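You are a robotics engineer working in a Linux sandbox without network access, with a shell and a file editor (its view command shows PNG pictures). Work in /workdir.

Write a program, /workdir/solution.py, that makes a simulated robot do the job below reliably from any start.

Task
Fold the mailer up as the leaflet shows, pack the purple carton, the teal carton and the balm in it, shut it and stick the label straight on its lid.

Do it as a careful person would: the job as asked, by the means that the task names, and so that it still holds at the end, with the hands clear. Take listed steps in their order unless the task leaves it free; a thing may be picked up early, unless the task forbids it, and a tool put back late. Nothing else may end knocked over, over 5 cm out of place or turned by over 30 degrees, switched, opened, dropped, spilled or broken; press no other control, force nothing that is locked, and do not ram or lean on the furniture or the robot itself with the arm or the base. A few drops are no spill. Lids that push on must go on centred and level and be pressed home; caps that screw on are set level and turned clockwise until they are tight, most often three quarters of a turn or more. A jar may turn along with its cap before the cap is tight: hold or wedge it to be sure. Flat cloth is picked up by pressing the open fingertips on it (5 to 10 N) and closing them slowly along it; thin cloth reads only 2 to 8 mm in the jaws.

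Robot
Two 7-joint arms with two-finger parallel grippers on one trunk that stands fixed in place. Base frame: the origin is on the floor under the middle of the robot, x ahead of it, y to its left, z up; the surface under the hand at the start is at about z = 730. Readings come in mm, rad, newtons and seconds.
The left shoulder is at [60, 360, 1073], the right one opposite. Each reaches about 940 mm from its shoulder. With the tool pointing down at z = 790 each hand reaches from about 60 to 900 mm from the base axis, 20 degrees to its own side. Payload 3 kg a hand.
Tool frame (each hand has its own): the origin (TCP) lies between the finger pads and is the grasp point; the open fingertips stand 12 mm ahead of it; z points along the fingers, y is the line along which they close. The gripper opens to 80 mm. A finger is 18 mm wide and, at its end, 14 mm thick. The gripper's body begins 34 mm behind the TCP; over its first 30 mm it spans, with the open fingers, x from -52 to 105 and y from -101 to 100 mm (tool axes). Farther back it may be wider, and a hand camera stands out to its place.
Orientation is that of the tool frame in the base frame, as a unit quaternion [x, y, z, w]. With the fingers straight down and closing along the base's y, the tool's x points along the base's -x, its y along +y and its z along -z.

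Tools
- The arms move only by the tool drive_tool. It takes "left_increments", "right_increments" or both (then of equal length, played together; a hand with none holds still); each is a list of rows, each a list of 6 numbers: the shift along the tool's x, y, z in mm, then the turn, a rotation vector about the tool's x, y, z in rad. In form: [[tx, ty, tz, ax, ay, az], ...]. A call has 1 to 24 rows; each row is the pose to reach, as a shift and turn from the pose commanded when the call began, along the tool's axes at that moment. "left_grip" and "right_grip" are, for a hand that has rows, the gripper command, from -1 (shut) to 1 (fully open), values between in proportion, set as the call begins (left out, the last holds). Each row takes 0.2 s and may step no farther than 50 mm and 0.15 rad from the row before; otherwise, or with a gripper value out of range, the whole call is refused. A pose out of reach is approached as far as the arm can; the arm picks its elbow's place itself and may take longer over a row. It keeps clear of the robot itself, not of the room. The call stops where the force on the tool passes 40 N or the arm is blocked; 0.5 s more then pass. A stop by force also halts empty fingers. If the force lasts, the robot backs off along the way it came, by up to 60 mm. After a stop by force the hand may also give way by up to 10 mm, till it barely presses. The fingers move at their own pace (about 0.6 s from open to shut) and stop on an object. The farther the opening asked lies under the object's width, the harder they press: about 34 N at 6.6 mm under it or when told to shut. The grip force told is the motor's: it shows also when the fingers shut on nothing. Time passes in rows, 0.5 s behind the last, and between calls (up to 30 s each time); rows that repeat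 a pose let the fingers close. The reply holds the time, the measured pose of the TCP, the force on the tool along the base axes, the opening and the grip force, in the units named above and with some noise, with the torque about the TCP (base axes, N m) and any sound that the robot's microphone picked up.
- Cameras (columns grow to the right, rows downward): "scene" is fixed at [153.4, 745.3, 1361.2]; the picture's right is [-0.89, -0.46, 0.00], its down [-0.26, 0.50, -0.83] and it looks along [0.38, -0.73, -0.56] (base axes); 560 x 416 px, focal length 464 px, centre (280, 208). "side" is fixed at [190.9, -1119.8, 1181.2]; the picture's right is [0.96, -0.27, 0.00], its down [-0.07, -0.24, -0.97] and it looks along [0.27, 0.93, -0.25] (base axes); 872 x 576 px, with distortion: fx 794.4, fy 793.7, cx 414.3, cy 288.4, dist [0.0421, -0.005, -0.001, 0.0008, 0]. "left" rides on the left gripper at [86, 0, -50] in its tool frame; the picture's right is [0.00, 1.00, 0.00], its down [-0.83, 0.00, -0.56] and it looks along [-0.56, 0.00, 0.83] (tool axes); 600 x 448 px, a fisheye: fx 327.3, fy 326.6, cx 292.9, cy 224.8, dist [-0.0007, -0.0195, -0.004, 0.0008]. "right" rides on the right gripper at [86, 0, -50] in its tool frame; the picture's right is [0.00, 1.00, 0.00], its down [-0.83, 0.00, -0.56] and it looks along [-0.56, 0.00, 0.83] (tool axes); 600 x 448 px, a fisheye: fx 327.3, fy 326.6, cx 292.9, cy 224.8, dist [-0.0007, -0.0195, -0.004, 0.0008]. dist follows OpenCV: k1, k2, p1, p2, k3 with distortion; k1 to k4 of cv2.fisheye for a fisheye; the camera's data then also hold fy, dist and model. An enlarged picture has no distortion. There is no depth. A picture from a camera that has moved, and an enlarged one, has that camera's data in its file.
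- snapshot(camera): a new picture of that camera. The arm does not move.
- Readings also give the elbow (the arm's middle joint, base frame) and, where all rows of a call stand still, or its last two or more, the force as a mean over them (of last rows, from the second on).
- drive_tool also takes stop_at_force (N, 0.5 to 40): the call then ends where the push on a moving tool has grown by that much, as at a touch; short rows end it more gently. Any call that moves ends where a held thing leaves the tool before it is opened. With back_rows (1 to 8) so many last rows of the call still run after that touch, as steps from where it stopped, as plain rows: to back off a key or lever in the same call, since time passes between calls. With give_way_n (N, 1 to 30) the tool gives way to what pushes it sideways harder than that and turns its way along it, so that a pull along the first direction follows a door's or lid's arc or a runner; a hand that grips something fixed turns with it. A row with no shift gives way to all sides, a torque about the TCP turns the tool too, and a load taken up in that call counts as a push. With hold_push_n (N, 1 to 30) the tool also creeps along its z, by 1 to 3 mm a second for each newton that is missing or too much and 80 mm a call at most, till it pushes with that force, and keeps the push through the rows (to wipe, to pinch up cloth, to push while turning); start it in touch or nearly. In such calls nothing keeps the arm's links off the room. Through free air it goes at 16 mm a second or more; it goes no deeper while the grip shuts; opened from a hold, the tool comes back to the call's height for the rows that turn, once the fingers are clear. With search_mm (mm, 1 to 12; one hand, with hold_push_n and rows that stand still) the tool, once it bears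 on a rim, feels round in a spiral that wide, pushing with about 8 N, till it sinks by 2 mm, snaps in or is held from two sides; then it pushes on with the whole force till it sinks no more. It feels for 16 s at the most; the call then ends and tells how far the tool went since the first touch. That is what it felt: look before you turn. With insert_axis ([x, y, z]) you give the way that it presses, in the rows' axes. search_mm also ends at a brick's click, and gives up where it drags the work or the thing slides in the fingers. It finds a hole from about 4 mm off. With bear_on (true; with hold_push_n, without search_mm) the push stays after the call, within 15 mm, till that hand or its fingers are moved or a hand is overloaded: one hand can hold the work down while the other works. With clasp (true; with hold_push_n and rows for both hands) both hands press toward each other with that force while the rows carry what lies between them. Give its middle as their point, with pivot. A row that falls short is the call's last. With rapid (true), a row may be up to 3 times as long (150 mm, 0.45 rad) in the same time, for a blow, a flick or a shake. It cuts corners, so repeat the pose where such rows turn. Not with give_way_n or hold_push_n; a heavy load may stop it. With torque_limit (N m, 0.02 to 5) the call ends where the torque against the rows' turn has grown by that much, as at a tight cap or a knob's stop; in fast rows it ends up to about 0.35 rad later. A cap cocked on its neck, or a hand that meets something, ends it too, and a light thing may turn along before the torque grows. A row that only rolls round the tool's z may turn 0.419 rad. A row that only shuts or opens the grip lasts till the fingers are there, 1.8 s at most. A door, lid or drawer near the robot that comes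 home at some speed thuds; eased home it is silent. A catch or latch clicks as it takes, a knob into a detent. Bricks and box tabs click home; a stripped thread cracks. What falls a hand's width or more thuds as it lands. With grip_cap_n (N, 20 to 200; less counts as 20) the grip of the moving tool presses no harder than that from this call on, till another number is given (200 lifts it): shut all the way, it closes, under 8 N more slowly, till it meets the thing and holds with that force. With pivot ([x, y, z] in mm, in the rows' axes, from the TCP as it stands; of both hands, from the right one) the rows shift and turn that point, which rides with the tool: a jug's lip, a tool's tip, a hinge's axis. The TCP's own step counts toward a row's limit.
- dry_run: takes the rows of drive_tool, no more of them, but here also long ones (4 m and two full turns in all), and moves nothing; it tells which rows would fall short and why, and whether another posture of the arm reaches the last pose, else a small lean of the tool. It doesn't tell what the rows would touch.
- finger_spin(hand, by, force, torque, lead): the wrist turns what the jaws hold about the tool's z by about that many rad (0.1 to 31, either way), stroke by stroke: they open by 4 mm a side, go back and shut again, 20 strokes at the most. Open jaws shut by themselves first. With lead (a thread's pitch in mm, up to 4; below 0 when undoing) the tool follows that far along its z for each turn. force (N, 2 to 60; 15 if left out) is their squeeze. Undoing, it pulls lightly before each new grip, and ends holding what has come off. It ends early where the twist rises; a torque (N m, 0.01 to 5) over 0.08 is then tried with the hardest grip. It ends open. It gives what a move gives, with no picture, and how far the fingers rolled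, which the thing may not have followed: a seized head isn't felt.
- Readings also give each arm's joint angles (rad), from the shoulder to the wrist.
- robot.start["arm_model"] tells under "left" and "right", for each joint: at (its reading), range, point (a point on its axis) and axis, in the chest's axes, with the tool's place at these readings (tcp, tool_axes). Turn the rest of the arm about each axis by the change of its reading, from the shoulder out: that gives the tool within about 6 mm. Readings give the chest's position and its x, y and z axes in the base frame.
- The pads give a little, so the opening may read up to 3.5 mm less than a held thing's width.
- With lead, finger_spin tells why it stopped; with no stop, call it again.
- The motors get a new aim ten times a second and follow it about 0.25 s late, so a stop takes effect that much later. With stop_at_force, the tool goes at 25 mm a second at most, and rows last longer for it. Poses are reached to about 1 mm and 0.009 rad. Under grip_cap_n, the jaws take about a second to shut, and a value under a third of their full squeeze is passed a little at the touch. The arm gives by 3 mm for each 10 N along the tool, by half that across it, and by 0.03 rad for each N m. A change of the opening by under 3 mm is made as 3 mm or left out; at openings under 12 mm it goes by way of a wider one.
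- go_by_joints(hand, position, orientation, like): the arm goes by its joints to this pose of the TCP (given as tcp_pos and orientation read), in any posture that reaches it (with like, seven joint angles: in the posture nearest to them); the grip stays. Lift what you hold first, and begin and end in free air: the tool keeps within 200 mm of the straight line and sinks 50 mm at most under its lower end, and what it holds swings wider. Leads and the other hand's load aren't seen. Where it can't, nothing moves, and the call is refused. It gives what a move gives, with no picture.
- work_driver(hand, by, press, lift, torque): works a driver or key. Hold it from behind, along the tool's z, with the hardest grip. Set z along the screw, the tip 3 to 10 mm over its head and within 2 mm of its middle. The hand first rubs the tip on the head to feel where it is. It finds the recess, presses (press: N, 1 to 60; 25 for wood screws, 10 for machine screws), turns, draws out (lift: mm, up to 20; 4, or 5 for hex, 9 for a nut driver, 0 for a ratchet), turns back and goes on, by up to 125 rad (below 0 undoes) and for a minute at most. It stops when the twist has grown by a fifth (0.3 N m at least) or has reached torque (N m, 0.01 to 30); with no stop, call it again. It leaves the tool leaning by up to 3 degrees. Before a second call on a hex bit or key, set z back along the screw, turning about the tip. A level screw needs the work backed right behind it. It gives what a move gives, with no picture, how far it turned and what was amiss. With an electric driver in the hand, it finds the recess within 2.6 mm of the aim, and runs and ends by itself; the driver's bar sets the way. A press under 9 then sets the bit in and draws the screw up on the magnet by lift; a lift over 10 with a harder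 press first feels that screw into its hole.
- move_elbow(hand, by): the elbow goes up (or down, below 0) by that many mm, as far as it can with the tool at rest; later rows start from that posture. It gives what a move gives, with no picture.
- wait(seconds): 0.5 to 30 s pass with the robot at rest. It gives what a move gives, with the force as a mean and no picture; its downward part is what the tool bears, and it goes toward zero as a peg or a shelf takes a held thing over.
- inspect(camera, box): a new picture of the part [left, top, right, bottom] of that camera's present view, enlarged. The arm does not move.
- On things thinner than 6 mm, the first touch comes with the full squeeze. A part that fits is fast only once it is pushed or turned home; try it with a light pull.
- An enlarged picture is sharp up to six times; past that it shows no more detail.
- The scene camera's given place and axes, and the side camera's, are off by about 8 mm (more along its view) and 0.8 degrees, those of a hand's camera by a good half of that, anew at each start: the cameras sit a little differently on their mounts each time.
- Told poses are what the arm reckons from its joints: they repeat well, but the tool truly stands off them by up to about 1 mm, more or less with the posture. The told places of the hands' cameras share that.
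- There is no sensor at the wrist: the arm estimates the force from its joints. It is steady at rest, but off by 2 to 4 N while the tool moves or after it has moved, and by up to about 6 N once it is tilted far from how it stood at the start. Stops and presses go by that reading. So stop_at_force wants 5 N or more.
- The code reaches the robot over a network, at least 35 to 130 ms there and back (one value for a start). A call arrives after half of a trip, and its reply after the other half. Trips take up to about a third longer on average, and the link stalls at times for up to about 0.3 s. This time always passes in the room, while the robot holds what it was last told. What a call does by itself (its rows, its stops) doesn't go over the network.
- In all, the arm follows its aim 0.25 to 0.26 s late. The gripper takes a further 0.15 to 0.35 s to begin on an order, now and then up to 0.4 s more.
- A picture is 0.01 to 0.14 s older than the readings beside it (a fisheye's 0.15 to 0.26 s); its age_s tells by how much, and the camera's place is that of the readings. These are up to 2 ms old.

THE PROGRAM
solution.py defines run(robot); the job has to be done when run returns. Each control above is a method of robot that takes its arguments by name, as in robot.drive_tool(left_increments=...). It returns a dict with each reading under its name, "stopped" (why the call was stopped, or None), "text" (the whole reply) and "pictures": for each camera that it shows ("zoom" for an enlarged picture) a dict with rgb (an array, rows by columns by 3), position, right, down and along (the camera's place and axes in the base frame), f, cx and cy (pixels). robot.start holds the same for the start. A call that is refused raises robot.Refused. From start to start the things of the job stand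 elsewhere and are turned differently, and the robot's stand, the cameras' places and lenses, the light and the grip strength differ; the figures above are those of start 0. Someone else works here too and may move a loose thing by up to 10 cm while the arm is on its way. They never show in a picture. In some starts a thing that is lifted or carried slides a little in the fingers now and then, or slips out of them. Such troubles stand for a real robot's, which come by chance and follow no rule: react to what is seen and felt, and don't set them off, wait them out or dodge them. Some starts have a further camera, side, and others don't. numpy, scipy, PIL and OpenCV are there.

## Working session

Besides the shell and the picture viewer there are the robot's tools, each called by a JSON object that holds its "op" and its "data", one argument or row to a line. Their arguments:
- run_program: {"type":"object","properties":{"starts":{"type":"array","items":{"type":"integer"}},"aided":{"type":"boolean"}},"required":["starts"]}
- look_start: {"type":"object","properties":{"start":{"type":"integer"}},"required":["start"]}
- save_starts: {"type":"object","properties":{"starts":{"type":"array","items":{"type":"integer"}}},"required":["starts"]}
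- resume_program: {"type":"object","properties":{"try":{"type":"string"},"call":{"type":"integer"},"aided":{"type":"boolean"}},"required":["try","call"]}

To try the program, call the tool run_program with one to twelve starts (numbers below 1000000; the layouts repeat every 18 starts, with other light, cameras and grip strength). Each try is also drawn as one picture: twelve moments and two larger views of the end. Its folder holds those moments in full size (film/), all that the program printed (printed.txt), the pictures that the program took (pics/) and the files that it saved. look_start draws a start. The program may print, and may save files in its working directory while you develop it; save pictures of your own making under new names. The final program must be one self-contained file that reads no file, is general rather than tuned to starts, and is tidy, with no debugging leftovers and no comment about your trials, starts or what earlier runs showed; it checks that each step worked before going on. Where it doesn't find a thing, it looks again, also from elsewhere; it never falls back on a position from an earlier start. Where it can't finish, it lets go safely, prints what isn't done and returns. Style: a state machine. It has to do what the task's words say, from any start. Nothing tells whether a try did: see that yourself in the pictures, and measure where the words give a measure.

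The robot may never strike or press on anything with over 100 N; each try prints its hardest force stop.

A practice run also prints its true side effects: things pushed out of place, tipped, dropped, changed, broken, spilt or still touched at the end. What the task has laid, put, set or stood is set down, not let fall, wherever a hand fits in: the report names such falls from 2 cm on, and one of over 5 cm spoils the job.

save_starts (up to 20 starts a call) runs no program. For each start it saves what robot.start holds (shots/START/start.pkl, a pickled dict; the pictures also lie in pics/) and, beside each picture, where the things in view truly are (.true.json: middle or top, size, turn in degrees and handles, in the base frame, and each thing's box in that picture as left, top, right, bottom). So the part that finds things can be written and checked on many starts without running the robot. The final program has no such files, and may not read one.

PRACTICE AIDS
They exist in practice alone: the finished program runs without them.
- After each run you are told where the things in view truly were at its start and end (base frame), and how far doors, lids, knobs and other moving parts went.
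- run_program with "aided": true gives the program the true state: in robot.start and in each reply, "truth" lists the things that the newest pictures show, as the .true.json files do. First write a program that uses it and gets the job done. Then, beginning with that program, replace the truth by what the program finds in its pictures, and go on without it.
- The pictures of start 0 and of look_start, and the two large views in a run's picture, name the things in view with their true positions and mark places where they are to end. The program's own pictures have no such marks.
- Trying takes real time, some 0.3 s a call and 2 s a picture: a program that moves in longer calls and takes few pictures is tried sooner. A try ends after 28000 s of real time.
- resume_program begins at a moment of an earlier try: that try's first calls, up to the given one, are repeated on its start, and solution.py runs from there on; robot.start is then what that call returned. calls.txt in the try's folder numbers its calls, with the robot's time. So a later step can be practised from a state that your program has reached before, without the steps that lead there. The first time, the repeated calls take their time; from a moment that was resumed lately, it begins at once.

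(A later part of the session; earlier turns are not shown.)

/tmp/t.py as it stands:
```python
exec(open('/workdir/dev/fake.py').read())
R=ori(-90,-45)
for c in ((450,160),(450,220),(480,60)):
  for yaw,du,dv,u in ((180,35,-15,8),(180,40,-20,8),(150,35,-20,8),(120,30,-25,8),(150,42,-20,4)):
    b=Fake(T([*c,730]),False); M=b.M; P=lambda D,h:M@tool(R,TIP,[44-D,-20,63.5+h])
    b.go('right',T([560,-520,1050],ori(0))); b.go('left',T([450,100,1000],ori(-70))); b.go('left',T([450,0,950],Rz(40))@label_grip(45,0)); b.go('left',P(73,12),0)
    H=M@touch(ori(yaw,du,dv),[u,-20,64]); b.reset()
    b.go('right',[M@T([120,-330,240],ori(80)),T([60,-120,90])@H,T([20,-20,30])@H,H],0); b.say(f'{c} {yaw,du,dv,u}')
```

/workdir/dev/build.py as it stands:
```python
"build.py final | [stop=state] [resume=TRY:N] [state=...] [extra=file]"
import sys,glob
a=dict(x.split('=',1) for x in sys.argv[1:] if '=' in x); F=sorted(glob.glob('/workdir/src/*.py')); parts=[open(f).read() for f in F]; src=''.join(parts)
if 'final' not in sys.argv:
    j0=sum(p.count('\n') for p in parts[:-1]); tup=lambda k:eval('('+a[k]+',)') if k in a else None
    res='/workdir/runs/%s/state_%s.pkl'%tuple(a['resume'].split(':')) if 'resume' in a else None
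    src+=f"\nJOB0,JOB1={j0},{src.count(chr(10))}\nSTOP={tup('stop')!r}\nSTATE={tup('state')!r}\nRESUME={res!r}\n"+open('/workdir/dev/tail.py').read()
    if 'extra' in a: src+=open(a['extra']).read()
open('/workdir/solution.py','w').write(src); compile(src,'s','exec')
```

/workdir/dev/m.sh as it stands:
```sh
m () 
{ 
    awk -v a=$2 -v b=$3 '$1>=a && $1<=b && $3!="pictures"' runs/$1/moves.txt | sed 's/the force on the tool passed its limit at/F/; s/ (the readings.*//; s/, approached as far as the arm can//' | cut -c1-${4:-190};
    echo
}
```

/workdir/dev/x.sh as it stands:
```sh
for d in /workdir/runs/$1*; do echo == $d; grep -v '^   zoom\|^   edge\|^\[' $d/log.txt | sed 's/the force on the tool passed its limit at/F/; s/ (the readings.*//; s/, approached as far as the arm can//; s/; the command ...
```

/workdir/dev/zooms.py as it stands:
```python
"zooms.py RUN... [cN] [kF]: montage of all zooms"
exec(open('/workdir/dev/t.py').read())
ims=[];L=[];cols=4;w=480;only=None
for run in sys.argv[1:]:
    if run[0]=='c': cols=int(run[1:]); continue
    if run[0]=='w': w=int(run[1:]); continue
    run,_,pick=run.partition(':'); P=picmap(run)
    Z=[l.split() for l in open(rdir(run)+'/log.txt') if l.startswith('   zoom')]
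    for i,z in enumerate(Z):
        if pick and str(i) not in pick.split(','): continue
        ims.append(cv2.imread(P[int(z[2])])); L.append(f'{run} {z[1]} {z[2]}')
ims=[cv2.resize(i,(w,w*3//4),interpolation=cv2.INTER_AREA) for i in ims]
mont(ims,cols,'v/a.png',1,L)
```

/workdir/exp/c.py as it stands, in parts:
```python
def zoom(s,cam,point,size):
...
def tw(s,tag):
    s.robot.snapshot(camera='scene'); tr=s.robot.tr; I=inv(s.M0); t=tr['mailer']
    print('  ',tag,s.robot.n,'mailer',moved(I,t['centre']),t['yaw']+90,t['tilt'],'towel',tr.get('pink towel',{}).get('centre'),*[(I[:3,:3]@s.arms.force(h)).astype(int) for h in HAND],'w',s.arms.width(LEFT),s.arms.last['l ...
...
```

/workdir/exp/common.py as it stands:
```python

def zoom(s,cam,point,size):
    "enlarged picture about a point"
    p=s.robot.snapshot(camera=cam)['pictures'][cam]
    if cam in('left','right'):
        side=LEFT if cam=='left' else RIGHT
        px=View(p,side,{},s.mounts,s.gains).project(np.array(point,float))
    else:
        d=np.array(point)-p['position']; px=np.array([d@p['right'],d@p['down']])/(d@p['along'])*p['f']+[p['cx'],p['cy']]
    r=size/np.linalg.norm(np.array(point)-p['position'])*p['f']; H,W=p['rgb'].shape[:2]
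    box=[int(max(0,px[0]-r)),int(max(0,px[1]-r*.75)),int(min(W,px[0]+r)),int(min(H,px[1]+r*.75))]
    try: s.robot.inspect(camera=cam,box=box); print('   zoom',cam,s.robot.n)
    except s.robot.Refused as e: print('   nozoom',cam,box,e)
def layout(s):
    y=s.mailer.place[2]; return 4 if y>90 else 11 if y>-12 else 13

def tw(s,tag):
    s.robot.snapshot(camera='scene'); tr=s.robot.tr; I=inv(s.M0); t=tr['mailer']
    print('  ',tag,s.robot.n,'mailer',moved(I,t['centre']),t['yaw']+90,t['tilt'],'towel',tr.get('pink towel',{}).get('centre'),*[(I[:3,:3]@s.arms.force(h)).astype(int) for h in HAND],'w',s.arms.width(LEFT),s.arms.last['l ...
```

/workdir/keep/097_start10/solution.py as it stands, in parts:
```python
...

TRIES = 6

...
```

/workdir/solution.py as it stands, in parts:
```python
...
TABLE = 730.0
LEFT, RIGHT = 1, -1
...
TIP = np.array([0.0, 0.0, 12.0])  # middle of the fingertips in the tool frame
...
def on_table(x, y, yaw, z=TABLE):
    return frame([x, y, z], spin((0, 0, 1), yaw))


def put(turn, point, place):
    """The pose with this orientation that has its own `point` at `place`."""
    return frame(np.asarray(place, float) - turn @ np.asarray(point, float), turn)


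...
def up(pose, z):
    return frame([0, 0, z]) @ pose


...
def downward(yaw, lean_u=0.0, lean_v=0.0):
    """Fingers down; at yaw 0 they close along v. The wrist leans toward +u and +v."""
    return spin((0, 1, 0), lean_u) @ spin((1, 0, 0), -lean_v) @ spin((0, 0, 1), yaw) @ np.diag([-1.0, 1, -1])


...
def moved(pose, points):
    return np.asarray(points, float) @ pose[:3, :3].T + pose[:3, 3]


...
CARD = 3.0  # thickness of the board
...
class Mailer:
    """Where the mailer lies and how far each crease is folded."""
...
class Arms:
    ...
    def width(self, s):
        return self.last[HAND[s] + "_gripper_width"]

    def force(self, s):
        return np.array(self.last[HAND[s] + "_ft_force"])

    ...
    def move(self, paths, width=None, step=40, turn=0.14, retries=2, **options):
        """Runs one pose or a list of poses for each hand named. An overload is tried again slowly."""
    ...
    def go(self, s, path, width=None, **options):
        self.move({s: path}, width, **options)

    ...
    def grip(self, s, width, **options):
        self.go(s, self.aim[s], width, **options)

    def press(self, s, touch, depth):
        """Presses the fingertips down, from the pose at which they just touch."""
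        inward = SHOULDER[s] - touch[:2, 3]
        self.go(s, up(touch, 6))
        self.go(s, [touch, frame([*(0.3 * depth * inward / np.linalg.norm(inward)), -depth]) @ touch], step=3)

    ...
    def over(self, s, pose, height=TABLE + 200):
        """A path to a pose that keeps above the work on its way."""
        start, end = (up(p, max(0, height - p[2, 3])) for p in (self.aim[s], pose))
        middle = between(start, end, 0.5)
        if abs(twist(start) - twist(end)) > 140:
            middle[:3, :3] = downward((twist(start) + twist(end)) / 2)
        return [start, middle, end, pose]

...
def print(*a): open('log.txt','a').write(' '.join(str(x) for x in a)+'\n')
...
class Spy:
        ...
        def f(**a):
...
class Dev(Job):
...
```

{"op": "run_program", "data": {
  "starts": [11,13,4],
  "aided": true
}}

```text
start 11: the program ran to its end; ended at 69 s after 63 calls; force stops 0; side effects: mani towel was pushed out of place; swap box is still touched; swap box left side is still touched; mani towel is still touched; picture: runs/105_start11/film.png
truly, at the start (base frame, mm): mailer middle [455.0, 212.0, 732.0], turned -98.0 degrees; purple carton middle [692.0, -166.0, 749.0], turned -89.0 degrees; mailer inside top [459.0, 212.0, 733.0], turned -98.0 degrees; teal carton middle [635.0, -164.0, 749.0], turned -91.0 degrees; balm middle [579.0, -163.0, 747.0], turned -94.0 degrees; label middle [354.0, -224.0, 805.0], turned -71.0 degrees; label feeder middle [389.0, -211.0, 767.0], turned -71.0 degrees; swatch stick middle [524.0, -368.0, 748.0], turned 89.0 degrees; swatch stick middle [558.0, -368.0, 748.0], turned 90.0 degrees; swatch stick middle [592.0, -368.0, 748.0], turned 91.0 degrees; goods board middle [635.0, -164.0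, 733.0], turned -91.0 degrees; swatch stick middle [629.0, -368.0, 748.0], turned 89.0 degrees; stick rest middle [610.0, -370.0, 737.0], turned -90.0 degrees; swatch stick middle [663.0, -368.0, 748.0], turned 90.0 degrees; mailer back wall middle [547.0, 200.0, 732.0], turned to -0.2 degrees (shut 90.0, open 0.0); swatch stick middle [697.0, -368.0, 748.0], turned 91.0 degrees
truly, at the end (base frame, mm): mailer middle [425.0, 277.0, 734.0], turned -116.0 degrees; purple carton middle [692.0, -166.0, 749.0], turned -89.0 degrees; mailer inside top [428.0, 275.0, 735.0], turned -116.0 degrees; teal carton middle [635.0, -164.0, 749.0], turned -91.0 degrees; balm middle [579.0, -163.0, 747.0], turned -94.0 degrees; label middle [354.0, -224.0, 805.0], turned -71.0 degrees; mailer left outer wall middle [476.0, 381.0, 761.0], turned to 54.0 degrees (shut 90.0, open 0.0); mailer left wall top middle [486.0, 399.0, 789.0], turned to 7.1 degrees (shut 90.0, open 0.0); mailer left back ear middle [561.0, 346.0, 734.0], turned to 0.5 degrees (shut 90.0, open 0.0); mailer left inner wall middle [492.0, 411.0, 821.0], turned to 5.1 degrees (shut 90.0, open 0.0); pink towel middle [511.0, 467.0, 817.0], its own corners [[563.0, 573.0, 733.0], [445.0, 495.0, 768.0], [435.0, 444.0, 832.0], [647.0, 441.0, 748.0]], 22% lying open; mailer back wall middle [508.0, 236.0, 733.0], turned to 0.7 degrees (shut 90.0, open 0.0); mailer left front ear middle [396.0, 427.0, 736.0], turned to -0.2 degrees (shut 90.0, open 0.0); mailer front wall middle [341.0, 318.0, 735.0], turned to 0.5 degrees (shut 90.0, open 0.0); mailer left lid wing middle [640.0, 294.0, 734.0], turned to 0.2 degrees (shut 90.0, open 0.0); mailer lid middle [590.0, 196.0, 733.0], turned to 0.0 degrees (shut 90.0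, open 0.0)
truly, parts that move: mailer back wall turns from 90 (shut) to 0 (open) degrees: -0.2 at the start, -1.1 to 0.9 on the way, 0.7 at the end; mailer front wall turns from 90 (shut) to 0 (open) degrees: 0 at the start, 0 to 1 on the way, 0.5 at the end; mailer left front ear turns from 90 (shut) to 0 (open) degrees: -0 at the start, -0.2 to -0 on the way, -0.2 at the end; mailer left outer wall turns from 90 (shut) to 0 (open) degrees: 1.4 at the start, -0 to 54 on the way, 54 at the end; mailer right inner wall turns from 90 (shut) to 0 (open) degrees: 0.1 at the start, 0.1 to 0.1 on the way, 0.1 at the end; mailer left wall top turns from 90 (shut) to 0 (open) degrees: 1.5 at the start, -1.3 to 21.5 on the way, 7.1 at the end; mailer left inner wall turns from 90 (shut) to 0 (open) degrees: 1.3 at the start, -1.6 to 19.8 on the way, 5.1 at the end; mailer right wall top turns from 90 (shut) to 0 (open) degrees: 0.1 at the start, 0.1 to 0.1 on the way, 0.1 at the end

start 13: the program ran to its end; ended at 76 s after 64 calls; force stops 2, the hardest at 53 N; side effects: none; picture: runs/105_start13/film.png
truly, at the start (base frame, mm): mailer middle [452.0, 232.0, 732.0], turned -106.0 degrees; purple carton middle [698.0, -30.0, 749.0], turned -73.0 degrees; mailer inside top [455.0, 231.0, 733.0], turned -106.0 degrees; teal carton middle [643.0, -45.0, 749.0], turned -75.0 degrees; balm middle [589.0, -60.0, 747.0], turned -78.0 degrees; label middle [372.0, -163.0, 805.0], turned -82.0 degrees; goods board middle [643.0, -45.0, 733.0], turned -75.0 degrees; label feeder middle [410.0, -158.0, 767.0], turned -82.0 degrees; swatch stick middle [608.0, -318.0, 748.0], turned 90.0 degrees; swatch stick middle [574.0, -318.0, 748.0],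 turned 89.0 degrees; swatch stick middle [642.0, -318.0, 748.0], turned 91.0 degrees; swatch stick middle [679.0, -318.0, 748.0], turned 89.0 degrees; mailer back wall middle [541.0, 206.0, 732.0], turned to -0.1 degrees (shut 90.0, open 0.0); mailer left outer wall middle [488.0, 357.0, 732.0], turned to 1.0 degrees (shut 90.0, open 0.0); mailer front wall middle [362.0, 258.0, 732.0], turned to -0.0 degrees (shut 90.0, open 0.0); swatch stick middle [713.0, -318.0, 748.0], turned 90.0 degrees
truly, at the end (base frame, mm): mailer middle [486.0, 212.0, 732.0], turned -95.0 degrees; purple carton middle [703.0, -44.0, 749.0], turned -68.0 degrees; mailer inside top [490.0, 212.0, 733.0], turned -95.0 degrees; teal carton middle [649.0, -63.0, 749.0], turned -71.0 degrees; balm middle [596.0, -81.0, 747.0], turned -75.0 degrees; label middle [372.0, -163.0, 805.0], turned -82.0 degrees; pink towel middle [559.0, 508.0, 751.0], its own corners [[614.0, 623.0, 733.0], [504.0, 547.0, 733.0], [494.0, 402.0, 743.0], [724.0, 498.0, 734.0]], 36% lying open; mailer left inner wall middle [504.0, 409.0, 741.0], turned to 11.9 degrees (shut 90.0, open 0.0); mailer left outer wall middle [497.0, 341.0, 731.0], turned to -0.0 degrees (shut 90.0, open 0.0); mailer left wall top middle [501.0, 376.0, 732.0], turned to 4.5 degrees (shut 90.0, open 0.0); mailer left back ear middle [588.0, 326.0, 732.0], turned to 0.1 degrees (shut 90.0, open 0.0); mailer left front ear middle [405.0, 342.0, 732.0], turned to 0.2 degrees (shut 90.0, open 0.0); mailer back wall middle [578.0, 204.0, 732.0], turned to 0.0 degrees (shut 90.0, open 0.0); mailer front wall middle [393.0, 220.0, 732.0], turned to 1.2 degrees (shut 90.0, open 0.0); mailer left lid wing middle [680.0, 305.0, 732.0], turned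 to 0.0 degrees (shut 90.0, open 0.0); mailer lid middle [669.0, 195.0, 732.0], turned to -0.0 degrees (shut 90.0, open 0.0)
truly, parts that move: mailer back wall turns from 90 (shut) to 0 (open) degrees: -0.1 at the start, -0.6 to -0 on the way, 0 at the end; mailer left outer wall turns from 90 (shut) to 0 (open) degrees: 1 at the start, -0 to 11 on the way, -0 at the end; mailer front wall turns from 90 (shut) to 0 (open) degrees: -0 at the start, -0 to 1.2 on the way, 1.2 at the end; mailer left front ear turns from 90 (shut) to 0 (open) degrees: -0 at the start, -0 to 0.2 on the way, 0.2 at the end; mailer right inner wall turns from 90 (shut) to 0 (open) degrees: -0 at the start, -0 to -0 on the way, 0 at the end; mailer left wall top turns from 90 (shut) to 0 (open) degrees: 1.3 at the start, 1.3 to 19.4 on the way, 4.5 at the end; mailer right front ear turns from 90 (shut) to 0 (open) degrees: 0.1 at the start, 0.1 to 0.1 on the way, 0.1 at the end; mailer right outer wall turns from 90 (shut) to 0 (open) degrees: 0.2 at the start, -0 to 0.2 on the way, -0 at the end

start 4: the program ran to its end; ended at 65 s after 63 calls; force stops 0; side effects: mani towel was pushed out of place; swap box lid is still touched; mani towel is still touched; picture: runs/105_start4/film.png
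truly, at the start (base frame, mm): mailer middle [452.0, 220.0, 732.0], turned 18.0 degrees; purple carton middle [682.0, -126.0, 749.0], turned -138.0 degrees; mailer inside top [450.0, 223.0, 733.0], turned 18.0 degrees; teal carton middle [646.0, -82.0, 749.0], turned -140.0 degrees; balm middle [610.0, -39.0, 747.0], turned -143.0 degrees; label middle [395.0, -142.0, 805.0], turned -112.0 degrees; label feeder middle [430.0, -157.0, 767.0], turned -112.0 degrees; swatch stick middle [524.0, -318.0, 748.0], turned 89.0 degrees; swatch stick middle [558.0, -318.0, 748.0], turned 90.0 degrees; swatch stick middle [592.0, -318.0, 748.0], turned 91.0 degrees; mailer back wall middle [423.0, 308.0, 732.0], turned to 0.7 degrees (shut 90.0, open 0.0); goods board middle [646.0, -82.0, 733.0], turned -140.0 degrees; swatch stick middle [629.0, -318.0, 748.0], turned 89.0 degrees; mailer right outer wall middle [575.0, 259.0, 732.0], turned to -0.3 degrees (shut 90.0, open 0.0); mailer front wall middle [480.0, 131.0, 732.0], turned to -0.0 degrees (shut 90.0, open 0.0); stick rest middle [610.0, -320.0, 737.0], turned -90.0 degrees
truly, at the end (base frame, mm): mailer middle [458.0, 161.0, 732.0], turned 17.0 degrees; purple carton middle [682.0, -126.0, 749.0], turned -138.0 degrees; mailer inside top [457.0, 165.0, 733.0], turned 17.0 degrees; teal carton middle [646.0, -82.0, 749.0], turned -140.0 degrees; balm middle [610.0, -39.0, 747.0], turned -143.0 degrees; label middle [395.0, -142.0, 805.0], turned -112.0 degrees; mailer right lid wing middle [508.0, 371.0, 740.0], turned to 20.1 degrees (shut 90.0, open 0.0); mailer lid middle [404.0, 338.0, 731.0], turned to 0.0 degrees (shut 90.0, open 0.0); mailer tuck flap middle [378.0, 422.0, 732.0], turned to 0.8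 degrees (shut 90.0, open 0.0); pink towel middle [530.0, 508.0, 806.0], its own corners [[563.0, 624.0, 733.0], [480.0, 520.0, 733.0], [474.0, 443.0, 810.0], [666.0, 480.0, 734.0]], 25% lying open; mailer back wall middle [430.0, 250.0, 732.0], turned to -0.0 degrees (shut 90.0, open 0.0); mailer right back ear middle [548.0, 285.0, 732.0], turned to 0.0 degrees (shut 90.0, open 0.0); mailer left lid wing middle [298.0, 306.0, 732.0], turned to -0.0 degrees (shut 90.0, open 0.0); mailer left back ear middle [314.0, 213.0, 732.0], turned to 0.4 degrees (shut 90.0, open 0.0); mailer right outer wall middle [582.0, 199.0, 732.0], turned to 0.0 degrees (shut 90.0, open 0.0); mailer right wall top middle [615.0, 210.0, 732.0], turned to -0.0 degrees (shut 90.0, open 0.0)
truly, parts that move: mailer back wall turns from 90 (shut) to 0 (open) degrees: 0.7 at the start, -0 to 0.7 on the way, -0 at the end; mailer right outer wall turns from 90 (shut) to 0 (open) degrees: -0.3 at the start, -0.3 to 0 on the way, 0 at the end; mailer front wall turns from 90 (shut) to 0 (open) degrees: -0 at the start, -0 to -0 on the way, 0 at the end; mailer left back ear turns from 90 (shut) to 0 (open) degrees: 0 at the start, 0 to 0.4 on the way, 0.4 at the end; mailer lid turns from 90 (shut) to 0 (open) degrees: 1.2 at the start, -0 to 1.4 on the way, 0 at the end; mailer left outer wall turns from 90 (shut) to 0 (open) degrees: 0.2 at the start, 0.1 to 0.2 on the way, 0.1 at the end; mailer left lid wing turns from 90 (shut) to 0 (open) degrees: -0 at the start, -0 to -0 on the way, -0 at the end; mailer left wall top turns from 90 (shut) to 0 (open) degrees: -0 at the start, -0 to -0 on the way, -0 at the end
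```

```bash
cd /workdir; sh dev/x.sh 105 150;  python dev/zooms.py 105_start11:2,3,4 105_start4:2,3,4 c3 w560
```

```text
== /workdir/runs/105_start11
  cloth 19 True [531.1 484.4] [509, 485, 753] 30 [-3.6 227.5]
   see 32 [454.7 157.3 -7.4] s0.87 d0.3 err[-1.3 0.3 -0.4]
  cloth 35 True [532.3 457.1] [511, 458, 750] 29 [-3.6 227.5]
   pinched 44 mailer [1.7 5 5] -10 2 towel [519, 460, 748] [-3 -2  0] [1 1 1] w 14.8 [0.18, -0.5, -0.12] 130
   held 47 mailer [1.4 7 2] -10 1 towel [519, 460, 748] [-3 -1  0] [-1 -2  5] w 14.8 [0.12, -0.47, -0.06] 175
  z 40 [0.2 -0.3 -0.4] [-1.5 0.6 5.5] 14
  z 60 [2.2 -1.2 -3.8] [-1.9 0.8 6.7] 9.4
  z 80 [-1.1 -1.4 -5] [0.1 1.5 6.5] 9.4
  z 100 [-2.3 -4.8 -6.4] [1.5 4.1 9.4] 9.4
  z 120 [-0.3 -8.2 -12.8] [0.6 7.2 17.1] 9.4
  z 140 [1.4 -10.8 -19.7] [-1.1 8.7 23.8] 9.4
  z 170 [-1.9 -1.1 -4.6] [0.7 3.9 6.6] 9.4
   lifted 59 mailer [-44.8 114.9 4] -26 1 towel [511, 467, 817] [-1 -1 -4] [0 3 6] w 9.4 [-0.09, -0.16, -0.15] 332
   towel [] [[511, 467, 817]]
END [63 68s/341]
== /workdir/runs/105_start13
  cloth 19 True [574.2 523.2] [558, 535, 753] 15 [3.6 227.5]
   ! 26 drag 256 stopped in row 7 (left hand): F 40 N
   see 34 [452.2 178.3 -14.7] s0.93 d0.3 err[0.2 0.3 0.3]
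  cloth 37 True [572 503.3] [559, 524, 750] 9 [17.9 227.5]
   pinched 46 mailer [-2.4 4.2 2] -14 0 towel [561, 522, 749] [-1 -2  0] [0 1 1] w 6.4 [0.51, -0.22, 0.11] 142
   held 49 mailer [-2.4 8.3 2] -14 0 towel [561, 522, 749] [-1 -2  0] [0 0 6] w 6.4 [0.52, -0.21, 0.15] 186
  z 40 [1 -1 -5.5] [-0.6 0.3 9.4] 6.4
  z 60 [-1.5 1 -5.6] [0.4 0.6 11.3] 6.4
  z 80 [-1.1 -2.9 -8.1] [0.8 2.8 11.6] 6.4
  z 100 [-2 -4.7 -11.9] [0.4 5.2 16] 5.3
   ! 56  0 stopped in row 4 (right hand): F 53 N
   shot 58
exp: the arm was stopped: stopped in row 4 (right hand): F 53 N
Not done: exp, and the steps after it.
   towel [] [[559, 508, 751]]
END [64 76s/306]
== /workdir/runs/105_start4
  cloth 19 True [527.4 530.5] [511, 536, 754] 20 [231 -103.6]
   see 32 [452.5 162.4 108.1] s0.91 d0.3 err[-0.5 -1.6 0.1]
  cloth 35 True [533.8 502.9] [512, 511, 750] 19 [231 -103.6]
   pinched 44 mailer [-4.3 -2.3 3] 107 0 towel [520, 506, 748] [-2  2  0] [-1  0  1] w 6.6 [0.21, -0.22, 0.03] 126
   held 47 mailer [-2.8 -3.8 2] 107 0 towel [520, 506, 748] [-2  2  0] [-2  1  5] w 6.6 [0.23, -0.23, 0.04] 167
  z 40 [2.6 -0.1 -4.3] [-1.7 -0.9 6.2] 6.4
  z 60 [1.3 -0.7 -4.2] [-2.3 -0.8 5.7] 6.4
  z 80 [0 -2.3 -3.6] [-1.1 -0.5 6.3] 6.4
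  z 100 [-0.1 -2 -2.1] [0.4 -1.3 5.1] 6.2
  z 120 [0.1 -1.1 -1.2] [-0.6 -1.5 4.4] 6.2
  z 140 [0.9 -1.9 -2] [0.1 -0.9 3.9] 6.2
  z 170 [0.1 -0.8 -1] [0 -0.9 4.2] 6.2
   lifted 59 mailer [-3.1 -4.8 2] 107 0 towel [530, 508, 806] [ 0  0 -1] [0 0 4] w 6.2 [0.08, 0.06, -0.06] 272
   towel [] [[530, 508, 806]]
END [63 65s/280]
```

View /workdir/v/a.png

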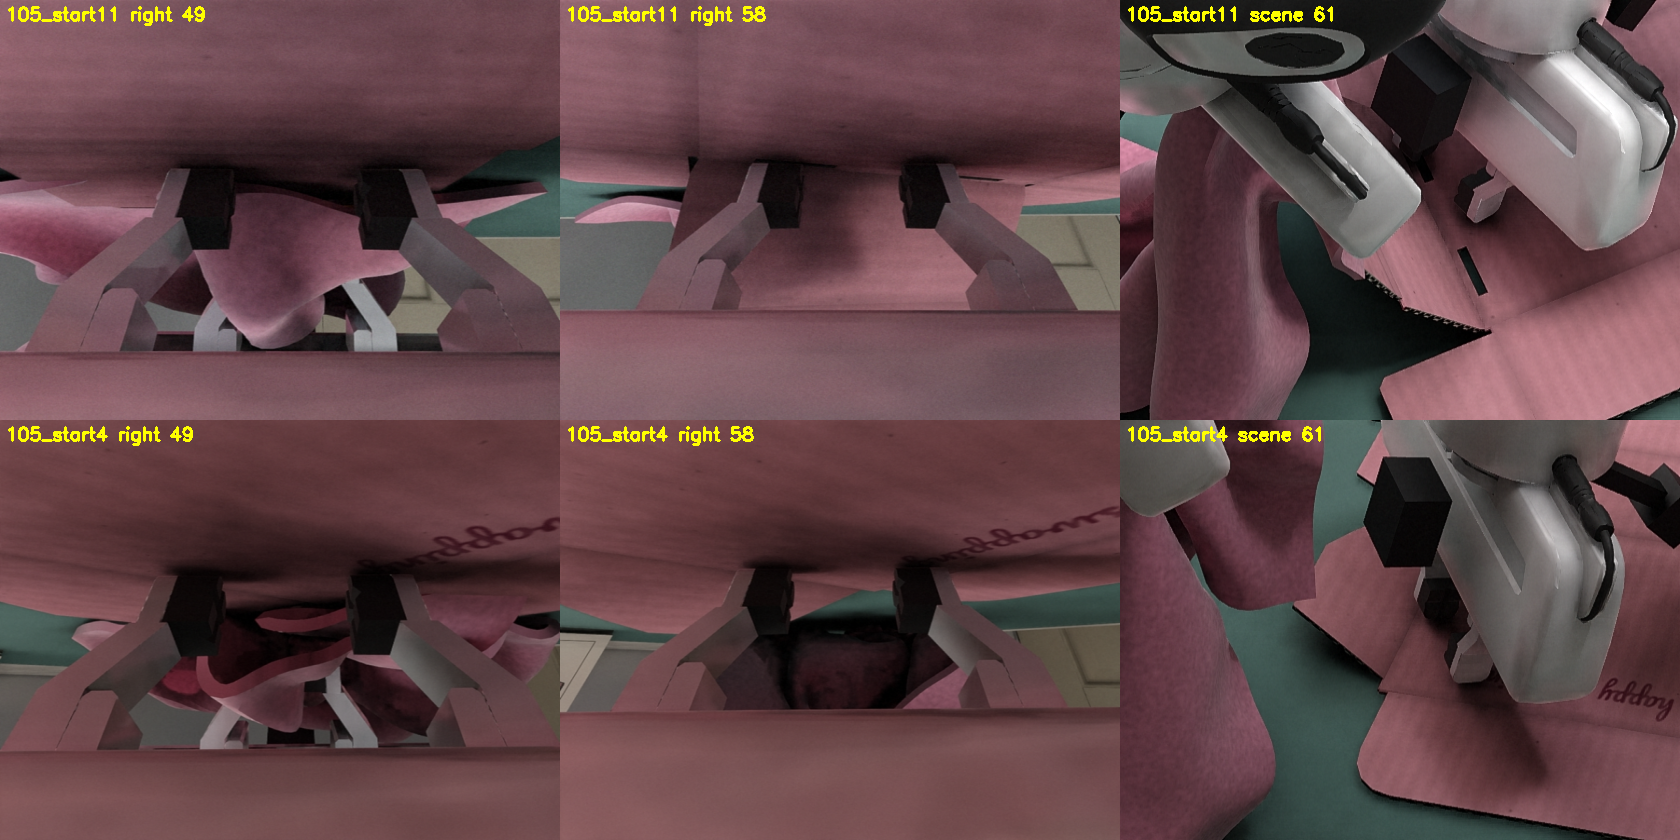

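```bash
cd /workdir; . dev/m.sh; m 105_start11 44 58 130; m 105_start13 50 62 230; cat exp/common.py - > exp/c.py <<'E'
def exp(s):
    A=s.arms; s.mailer=Mailer(454.7,157.3,-7.4); M=s.M0=s.mailer.pose; k=moved(M,[-3.6,227.5,0])[:2]; B=on_table(*k,-7.4)
    def left(out,z,lean=17,u=0): return B@put(downward(-90,0,lean),TIP,[u,out,z])
    hold=B@put(downward(90,0,-22),[9,0,12],[0,-47,CARD]); A.aim[RIGHT]=up(hold,-2); A.aim[LEFT]=left(28,80)
    for u,out,z in((10,15,95),(20,0,110),(30,-15,125),(35,-25,140),(35,-25,150),(35,-25,160),(35,-25,168),(35,-25,176),(35,-25,184),(35,-25,192),(35,-25,200),(35,-25,230)):
        A.go(LEFT,left(out,z,u=u),step=6,retries=0); f=A.force(LEFT); print('  z',z,f,A.force(RIGHT),A.width(LEFT))
        A.aim[RIGHT]=A.aim[RIGHT]
        if np.linalg.norm(A.force(RIGHT))>30: break
    zoom(s,'right',[*k,TABLE+20],80); tw(s,'lifted'); zoom(s,'side',[*k,TABLE+40],130); zoom(s,'scene',[*k,TABLE+40],130)
    A.go(LEFT,[left(out,z,u=u+d) for d in(30,-30,30,-30,0)],step=12,retries=0); tw(s,'wiggled')
Dev.exp=exp
E
python dev/build.py state="'exp'" extra=exp/c.py; sed -i 's/^TRIES = 6/TRIES = 1/' solution.py; ls runs/105_start11/pics | grep side
```

```text
45 55  0  R[-2 182 25] F[1 2 1] w29.9
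46 57  0  R[-3 189 7] F[-1 -3 6] w29.9
50 59  0  L[-3 258 39] F[0 0 0] w14.0
51 61  0  L[-3 255 59] F[2 -1 -4] w9.4
52 62  0  L[-4 255 78] F[-1 -2 -5] w9.4
53 64  0  L[-4 256 97] F[-2 -5 -6] w9.4
54 65  0  L[-5 260 115] F[1 -8 -13] w9.4
55 67  0  L[-5 265 133] F[3 -11 -20] w9.4
56 68  0  L[-4 278 168] F[-2 -1 -5] w9.4

52 63  0  L[17 257 39] F[1 -1 -6] w6.4
53 64  0  L[18 255 60] F[-2 1 -6] w6.4
54 66  0  L[18 254 80] F[0 -3 -8] w6.4
55 68  0  L[17 254 97] F[-1 -5 -12] w5.3
56 69  0  L[19 264 119] F[-3 1 3] w5.0 stopped in row 4 (right hand): F 53 N
59 71 release 42  L[18 263 119] F[-1 2 2] w30.2
60 72 release 46  L[18 278 188] F[0 2 -1] w30.2
61 74 release 42  R[18 189 7] F[0 -1 5] w37.5
62 76 release 46  R[19 172 189] F[1 1 0] w37.5

000_side.json
000_side.png
073_side.json
073_side.png
```

{"op": "resume_program", "data": {
  "try": "105_start11",
  "call": 52,
  "aided": true
}}

```text
start 11: the program ran to its end; ended at 75 s after 16 calls; force stops 0; side effects: mani towel was pushed out of place; swap box left side is still touched; mani towel is still touched; picture: runs/106_start11/film.png
truly, at the start (base frame, mm): mailer middle [455.0, 212.0, 732.0], turned -98.0 degrees; purple carton middle [692.0, -166.0, 749.0], turned -89.0 degrees; mailer inside top [459.0, 212.0, 733.0], turned -98.0 degrees; teal carton middle [635.0, -164.0, 749.0], turned -91.0 degrees; balm middle [579.0, -163.0, 747.0], turned -94.0 degrees; label middle [354.0, -224.0, 805.0], turned -71.0 degrees; label feeder middle [389.0, -211.0, 767.0], turned -71.0 degrees; swatch stick middle [524.0, -368.0, 748.0], turned 89.0 degrees; swatch stick middle [558.0, -368.0, 748.0], turned 90.0 degrees; swatch stick middle [592.0, -368.0, 748.0], turned 91.0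 degrees; goods board middle [635.0, -164.0, 733.0], turned -91.0 degrees; swatch stick middle [629.0, -368.0, 748.0], turned 89.0 degrees; stick rest middle [610.0, -370.0, 737.0], turned -90.0 degrees; swatch stick middle [663.0, -368.0, 748.0], turned 90.0 degrees; mailer back wall middle [547.0, 200.0, 732.0], turned to -0.2 degrees (shut 90.0, open 0.0); swatch stick middle [697.0, -368.0, 748.0], turned 91.0 degrees
truly, at the end (base frame, mm): mailer middle [408.0, 236.0, 735.0], turned -127.0 degrees; purple carton middle [692.0, -166.0, 749.0], turned -89.0 degrees; mailer inside top [412.0, 234.0, 736.0], turned -127.0 degrees; teal carton middle [635.0, -164.0, 749.0], turned -91.0 degrees; balm middle [579.0, -163.0, 747.0], turned -94.0 degrees; label middle [354.0, -224.0, 805.0], turned -71.0 degrees; mailer left outer wall middle [485.0, 338.0, 747.0], turned to 21.9 degrees (shut 90.0, open 0.0); mailer left wall top middle [504.0, 362.0, 761.0], turned to 36.6 degrees (shut 90.0, open 0.0); mailer left inner wall middle [510.0, 367.0, 795.0], turned to 21.0 degrees (shut 90.0, open 0.0); mailer left front ear middle [408.0, 389.0, 740.0], turned to -0.0 degrees (shut 90.0, open 0.0); pink towel middle [523.0, 413.0, 805.0], its own corners [[557.0, 556.0, 757.0], [451.0, 422.0, 761.0], [454.0, 394.0, 830.0], [661.0, 441.0, 734.0]], 23% lying open; mailer left back ear middle [555.0, 279.0, 732.0], turned to 0.2 degrees (shut 90.0, open 0.0); mailer front wall middle [334.0, 291.0, 740.0], turned to 0.7 degrees (shut 90.0, open 0.0); mailer back wall middle [483.0, 180.0, 732.0], turned to 3.1 degrees (shut 90.0, open 0.0); mailer left lid wing middle [623.0, 214.0, 732.0], turned to 0.2 degrees (shut 90.0, open 0.0); mailer lid middle [556.0, 126.0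, 732.0], turned to 0.0 degrees (shut 90.0, open 0.0)
truly, parts that move: mailer back wall turns from 90 (shut) to 0 (open) degrees: -0.2 at the start, -1.1 to 3.1 on the way, 3.1 at the end; mailer front wall turns from 90 (shut) to 0 (open) degrees: 0 at the start, 0 to 1 on the way, 0.7 at the end; mailer left front ear turns from 90 (shut) to 0 (open) degrees: -0 at the start, -0 to -0 on the way, -0 at the end; mailer left outer wall turns from 90 (shut) to 0 (open) degrees: 1.4 at the start, -0 to 22 on the way, 21.9 at the end; mailer right inner wall turns from 90 (shut) to 0 (open) degrees: 0.1 at the start, 0.1 to 0.1 on the way, 0.1 at the end; mailer left wall top turns from 90 (shut) to 0 (open) degrees: 1.5 at the start, -1.3 to 36.6 on the way, 36.6 at the end; mailer left inner wall turns from 90 (shut) to 0 (open) degrees: 1.3 at the start, -1.6 to 35.8 on the way, 21 at the end; mailer right wall top turns from 90 (shut) to 0 (open) degrees: 0.1 at the start, 0.1 to 0.1 on the way, 0.1 at the end
```

```bash
cd /workdir; sh dev/x.sh 106 150;  OFF=52 python dev/zooms.py 106_start11 c3 w600
```

```text
== /workdir/runs/106_start11
  z 95 [-2.5 -1.1 -3.9] [0.6 1.6 6.2] 9.4
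  z 110 [-3.5 4.2 -8.2] [2.1 -3.4 11.7] 9.4
  z 125 [-6.2 13.3 -15.7] [5.9 -13.3 19.2] 9.4
  z 140 [-7.4 15.5 -19.3] [6.9 -15.4 23.8] 9.4
  z 150 [-3.9 13.6 -25.4] [5.5 -13.8 28.7] 9.4
   lifted 8 mailer [-17.6 44.8 5] -20 3 towel [527, 421, 802] [ -5  12 -25] [  7 -12  28] w 9.4 [0.48, -0.24, -0.07] 262
   wiggled 14 mailer [-56.4 72 5] -37 3 towel [523, 413, 805] [ -5   3 -16] [ 2  0 26] w 9 [0.27, -0.26, 0.21] 321
   towel [[519, 460, 767]] [[523, 413, 805]]
END [16 75s/324]
```

View /workdir/v/a.png

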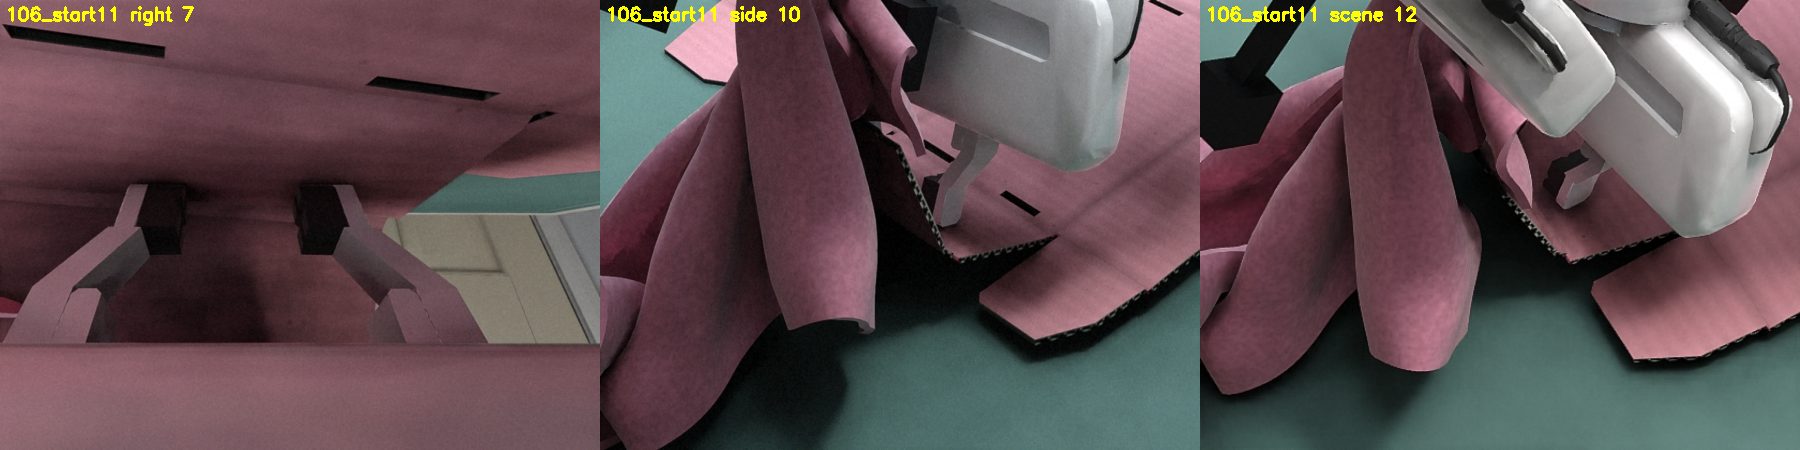

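```bash
cd /workdir; python dev/zooms.py 105_start11:0,1 105_start13:0 105_start4:0 c2 w850
```

```text
(no output)
```

View /workdir/v/a.png

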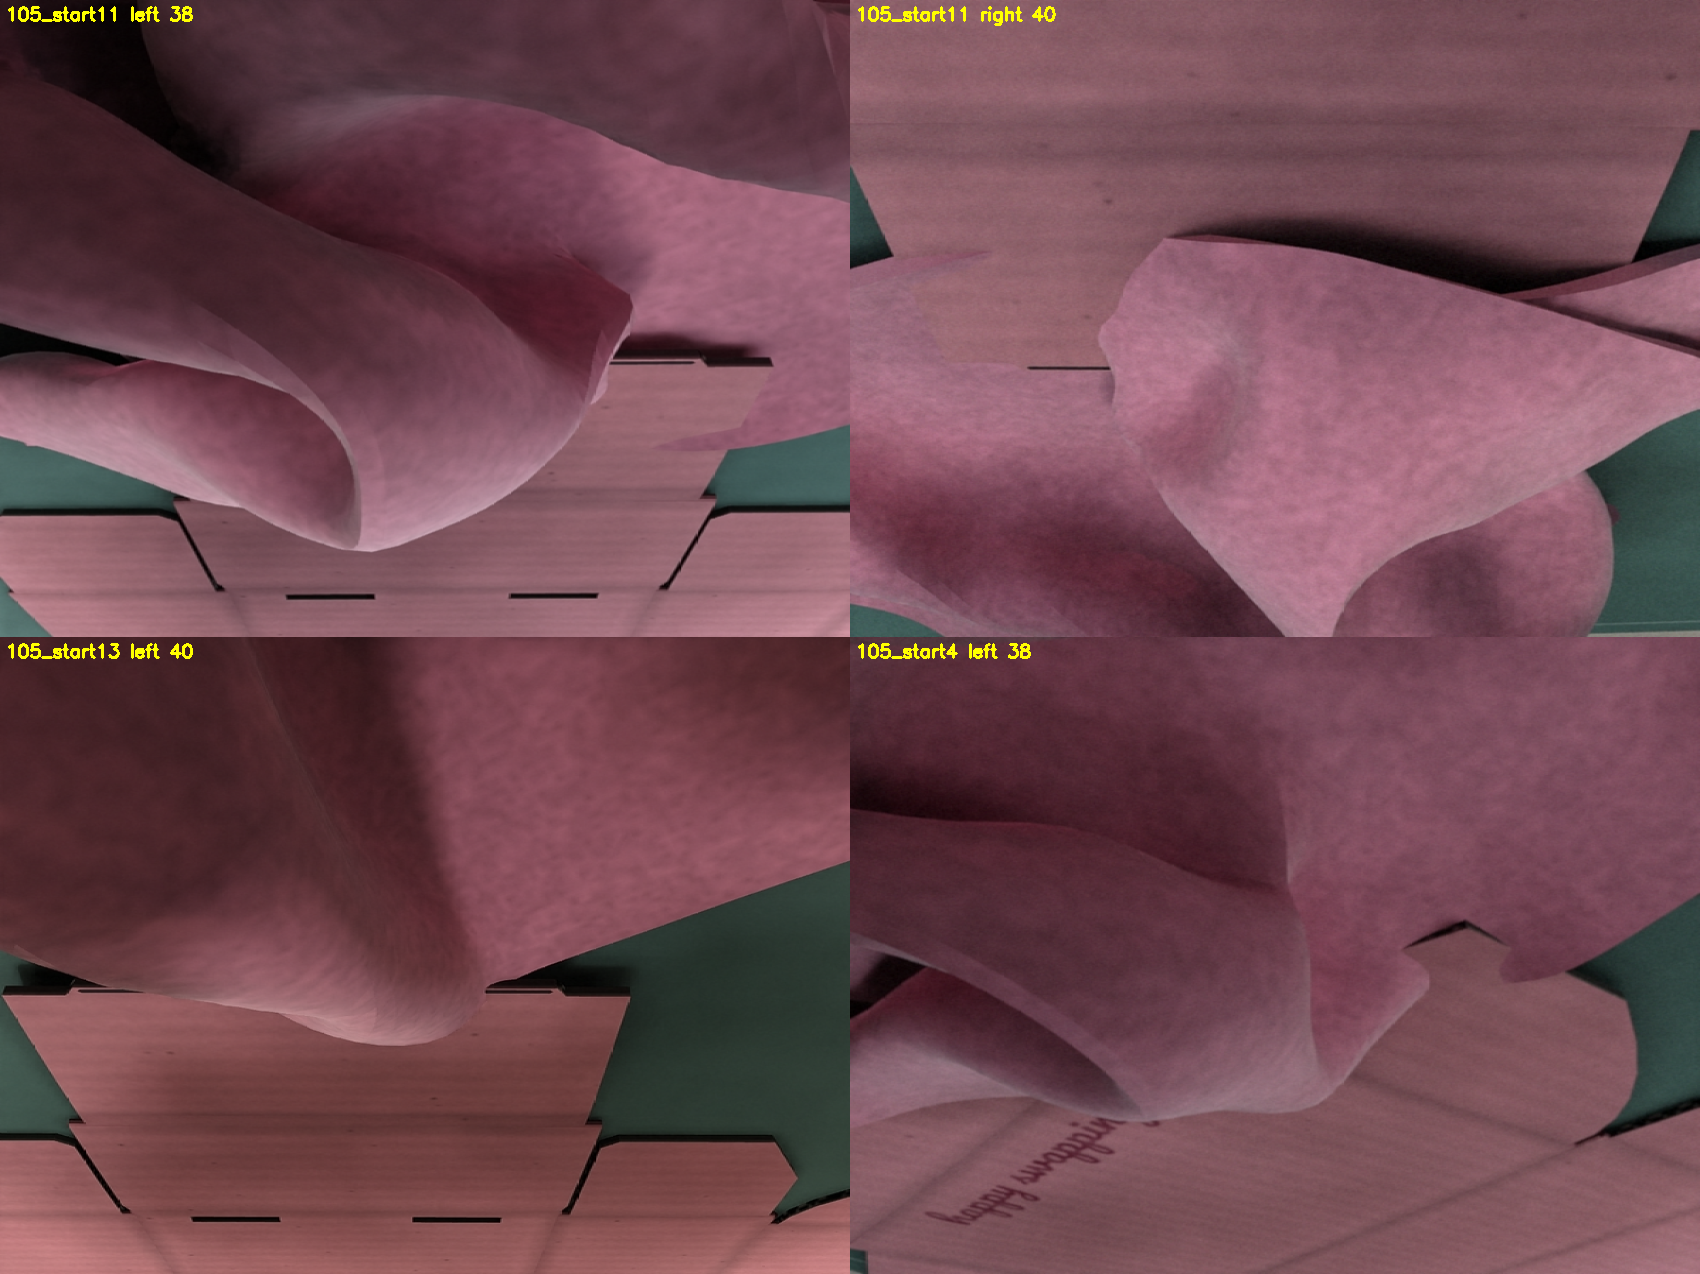

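```bash
cd /workdir; cat exp/common.py - > exp/c.py <<'E'
def exp(s):
    A=s.arms; s.mailer=Mailer(454.7,157.3,-7.4); M=s.M0=s.mailer.pose; c=moved(M,[50,210,10])
    def left(u,v,z,yaw=0): return M@put(downward(yaw),TIP,[u,v,z])
    hold=M@put(downward(90),TIP,[10,20,CARD])
    A.move({LEFT:A.over(LEFT,left(74,208,90)),RIGHT:A.over(RIGHT,up(hold,90))},{LEFT:50,RIGHT:80})
    A.go(LEFT,left(74,208,20),step=15); A.go(LEFT,left(74,208,0),step=4); A.grip(LEFT,0); A.go(LEFT,left(74,208,14)); tw(s,'pinched'); zoom(s,'left',c,70)
    A.press(RIGHT,hold,5)
    for p in((72,212,30),(70,222,42),(70,237,50),(70,252,55),(70,267,60),(70,290,60)):
        A.go(LEFT,left(*p),step=6,retries=0); f=A.force(LEFT); print('  z',p,f,A.force(RIGHT),A.width(LEFT))
        if p[1] in(222,252): zoom(s,'left',c+[0,10,20],70)
        if np.linalg.norm(f[:2])>8: break
    zoom(s,'right',c,80); zoom(s,'left',c+[0,20,20],80); tw(s,'lifted'); zoom(s,'scene',c,130)
Dev.exp=exp
E
python dev/build.py state="'exp'" extra=exp/c.py; sed -i 's/^TRIES = 6/TRIES = 1/' solution.py; grep -n "^35 \|^36 " runs/105_start11/calls.txt
```

```text
35:35 40.9 s snapshot
36:36 45.9 s drive_tool
```

{"op": "resume_program", "data": {
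  "try": "105_start11",
  "call": 35,
  "aided": true
}}

```text
start 11: the program ran to its end; ended at 62 s after 29 calls; force stops 0; side effects: swap box is still touched; mani towel is still touched; picture: runs/107_start11/film.png
truly, at the start (base frame, mm): mailer middle [455.0, 212.0, 732.0], turned -98.0 degrees; purple carton middle [692.0, -166.0, 749.0], turned -89.0 degrees; mailer inside top [459.0, 212.0, 733.0], turned -98.0 degrees; teal carton middle [635.0, -164.0, 749.0], turned -91.0 degrees; balm middle [579.0, -163.0, 747.0], turned -94.0 degrees; label middle [354.0, -224.0, 805.0], turned -71.0 degrees; label feeder middle [389.0, -211.0, 767.0], turned -71.0 degrees; swatch stick middle [524.0, -368.0, 748.0], turned 89.0 degrees; swatch stick middle [558.0, -368.0, 748.0], turned 90.0 degrees; swatch stick middle [592.0, -368.0, 748.0], turned 91.0 degrees; goods board middle [635.0, -164.0, 733.0], turned -91.0 degrees; swatch stick middle [629.0, -368.0, 748.0], turned 89.0 degrees; stick rest middle [610.0, -370.0, 737.0], turned -90.0 degrees; swatch stick middle [663.0, -368.0, 748.0], turned 90.0 degrees; mailer back wall middle [547.0, 200.0, 732.0], turned to -0.2 degrees (shut 90.0, open 0.0); swatch stick middle [697.0, -368.0, 748.0], turned 91.0 degrees
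truly, at the end (base frame, mm): mailer middle [455.0, 160.0, 731.0], turned -97.0 degrees; purple carton middle [692.0, -166.0, 749.0], turned -89.0 degrees; mailer inside top [459.0, 160.0, 733.0], turned -97.0 degrees; label middle [354.0, -224.0, 805.0], turned -71.0 degrees; pink towel middle [519.0, 460.0, 751.0], its own corners [[564.0, 573.0, 733.0], [451.0, 470.0, 733.0], [423.0, 335.0, 745.0], [684.0, 479.0, 733.0]], 34% lying open; mailer back wall middle [547.0, 149.0, 731.0], turned to -0.0 degrees (shut 90.0, open 0.0); mailer front wall middle [363.0, 172.0, 732.0], turned to 0.0 degrees (shut 90.0, open 0.0); mailer left outer wall middle [471.0, 289.0, 732.0], turned to 1.2 degrees (shut 90.0, open 0.0); mailer left inner wall middle [479.0, 358.0, 736.0], turned to 1.5 degrees (shut 90.0, open 0.0); mailer left back ear middle [561.0, 271.0, 732.0], turned to 0.0 degrees (shut 90.0, open 0.0); mailer left front ear middle [379.0, 293.0, 732.0], turned to 0.0 degrees (shut 90.0, open 0.0); mailer right outer wall middle [439.0, 31.0, 732.0], turned to 0.3 degrees (shut 90.0, open 0.0); mailer left wall top middle [475.0, 324.0, 733.0], turned to 1.5 degrees (shut 90.0, open 0.0); mailer right back ear middle [531.0, 28.0, 732.0], turned to 0.6 degrees (shut 90.0, open 0.0); mailer right front ear middle [349.0, 50.0, 732.0], turned to 0.9 degrees (shut 90.0, open 0.0); mailer lid middle [638.0, 138.0, 731.0], turned to 0.0 degrees (shut 90.0, open 0.0)
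truly, parts that move: mailer back wall turns from 90 (shut) to 0 (open) degrees: -0.2 at the start, -0.2 to -0 on the way, -0 at the end; mailer front wall turns from 90 (shut) to 0 (open) degrees: 0 at the start, 0 to 0 on the way, 0 at the end; mailer left front ear turns from 90 (shut) to 0 (open) degrees: -0 at the start, -0 to -0 on the way, 0 at the end; mailer left outer wall turns from 90 (shut) to 0 (open) degrees: 1.4 at the start, -0 to 11.3 on the way, 1.2 at the end; mailer right inner wall turns from 90 (shut) to 0 (open) degrees: 0.1 at the start, 0.1 to 0.1 on the way, 0.1 at the end; mailer left wall top turns from 90 (shut) to 0 (open) degrees: 1.5 at the start, 1.5 to 5.6 on the way, 1.5 at the end; mailer left inner wall turns from 90 (shut) to 0 (open) degrees: 1.3 at the start, 1.3 to 5 on the way, 1.5 at the end; mailer right wall top turns from 90 (shut) to 0 (open) degrees: 0.1 at the start, 0.1 to 0.1 on the way, 0.1 at the end
```

```bash
cd /workdir; sh dev/x.sh 107 150;  OFF=35 python dev/zooms.py 107_start11 c3 w520
```

```text
== /workdir/runs/107_start11
   pinched 6 mailer [0.3 -0.3 4] -7 1 towel [512, 455, 750] [ 0 -1  1] [0 0 0] w 2.9 [0.04, -0.28, -0.02] 90
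  z (72, 212, 30) [-0.5 -1.4 0.4] [1.3 -0.5 7] 2.9
  z (70, 222, 42) [-2.1 -1.7 -1.5] [1.6 -0.2 6.6] 2.9
  z (70, 237, 50) [-2.1 0.4 0.3] [0.5 -1 8.1] 2.9
  z (70, 252, 55) [-1.9 -1.1 0.3] [0.9 0 6] 2.9
  z (70, 267, 60) [-2.2 -0.8 1.3] [-1.1 0 8.6] 2.9
  z (70, 290, 60) [-1 -0.8 1.1] [-0.4 0.7 7.3] 2.9
   lifted 25 mailer [-0.1 2.7 1] -7 0 towel [519, 460, 751] [0 0 1] [0 0 7] w 2.9 [-0.03, -0.19, -0.25] 196
   towel [[511, 458, 750]] [[519, 460, 751]]
END [29 61s/202]
```

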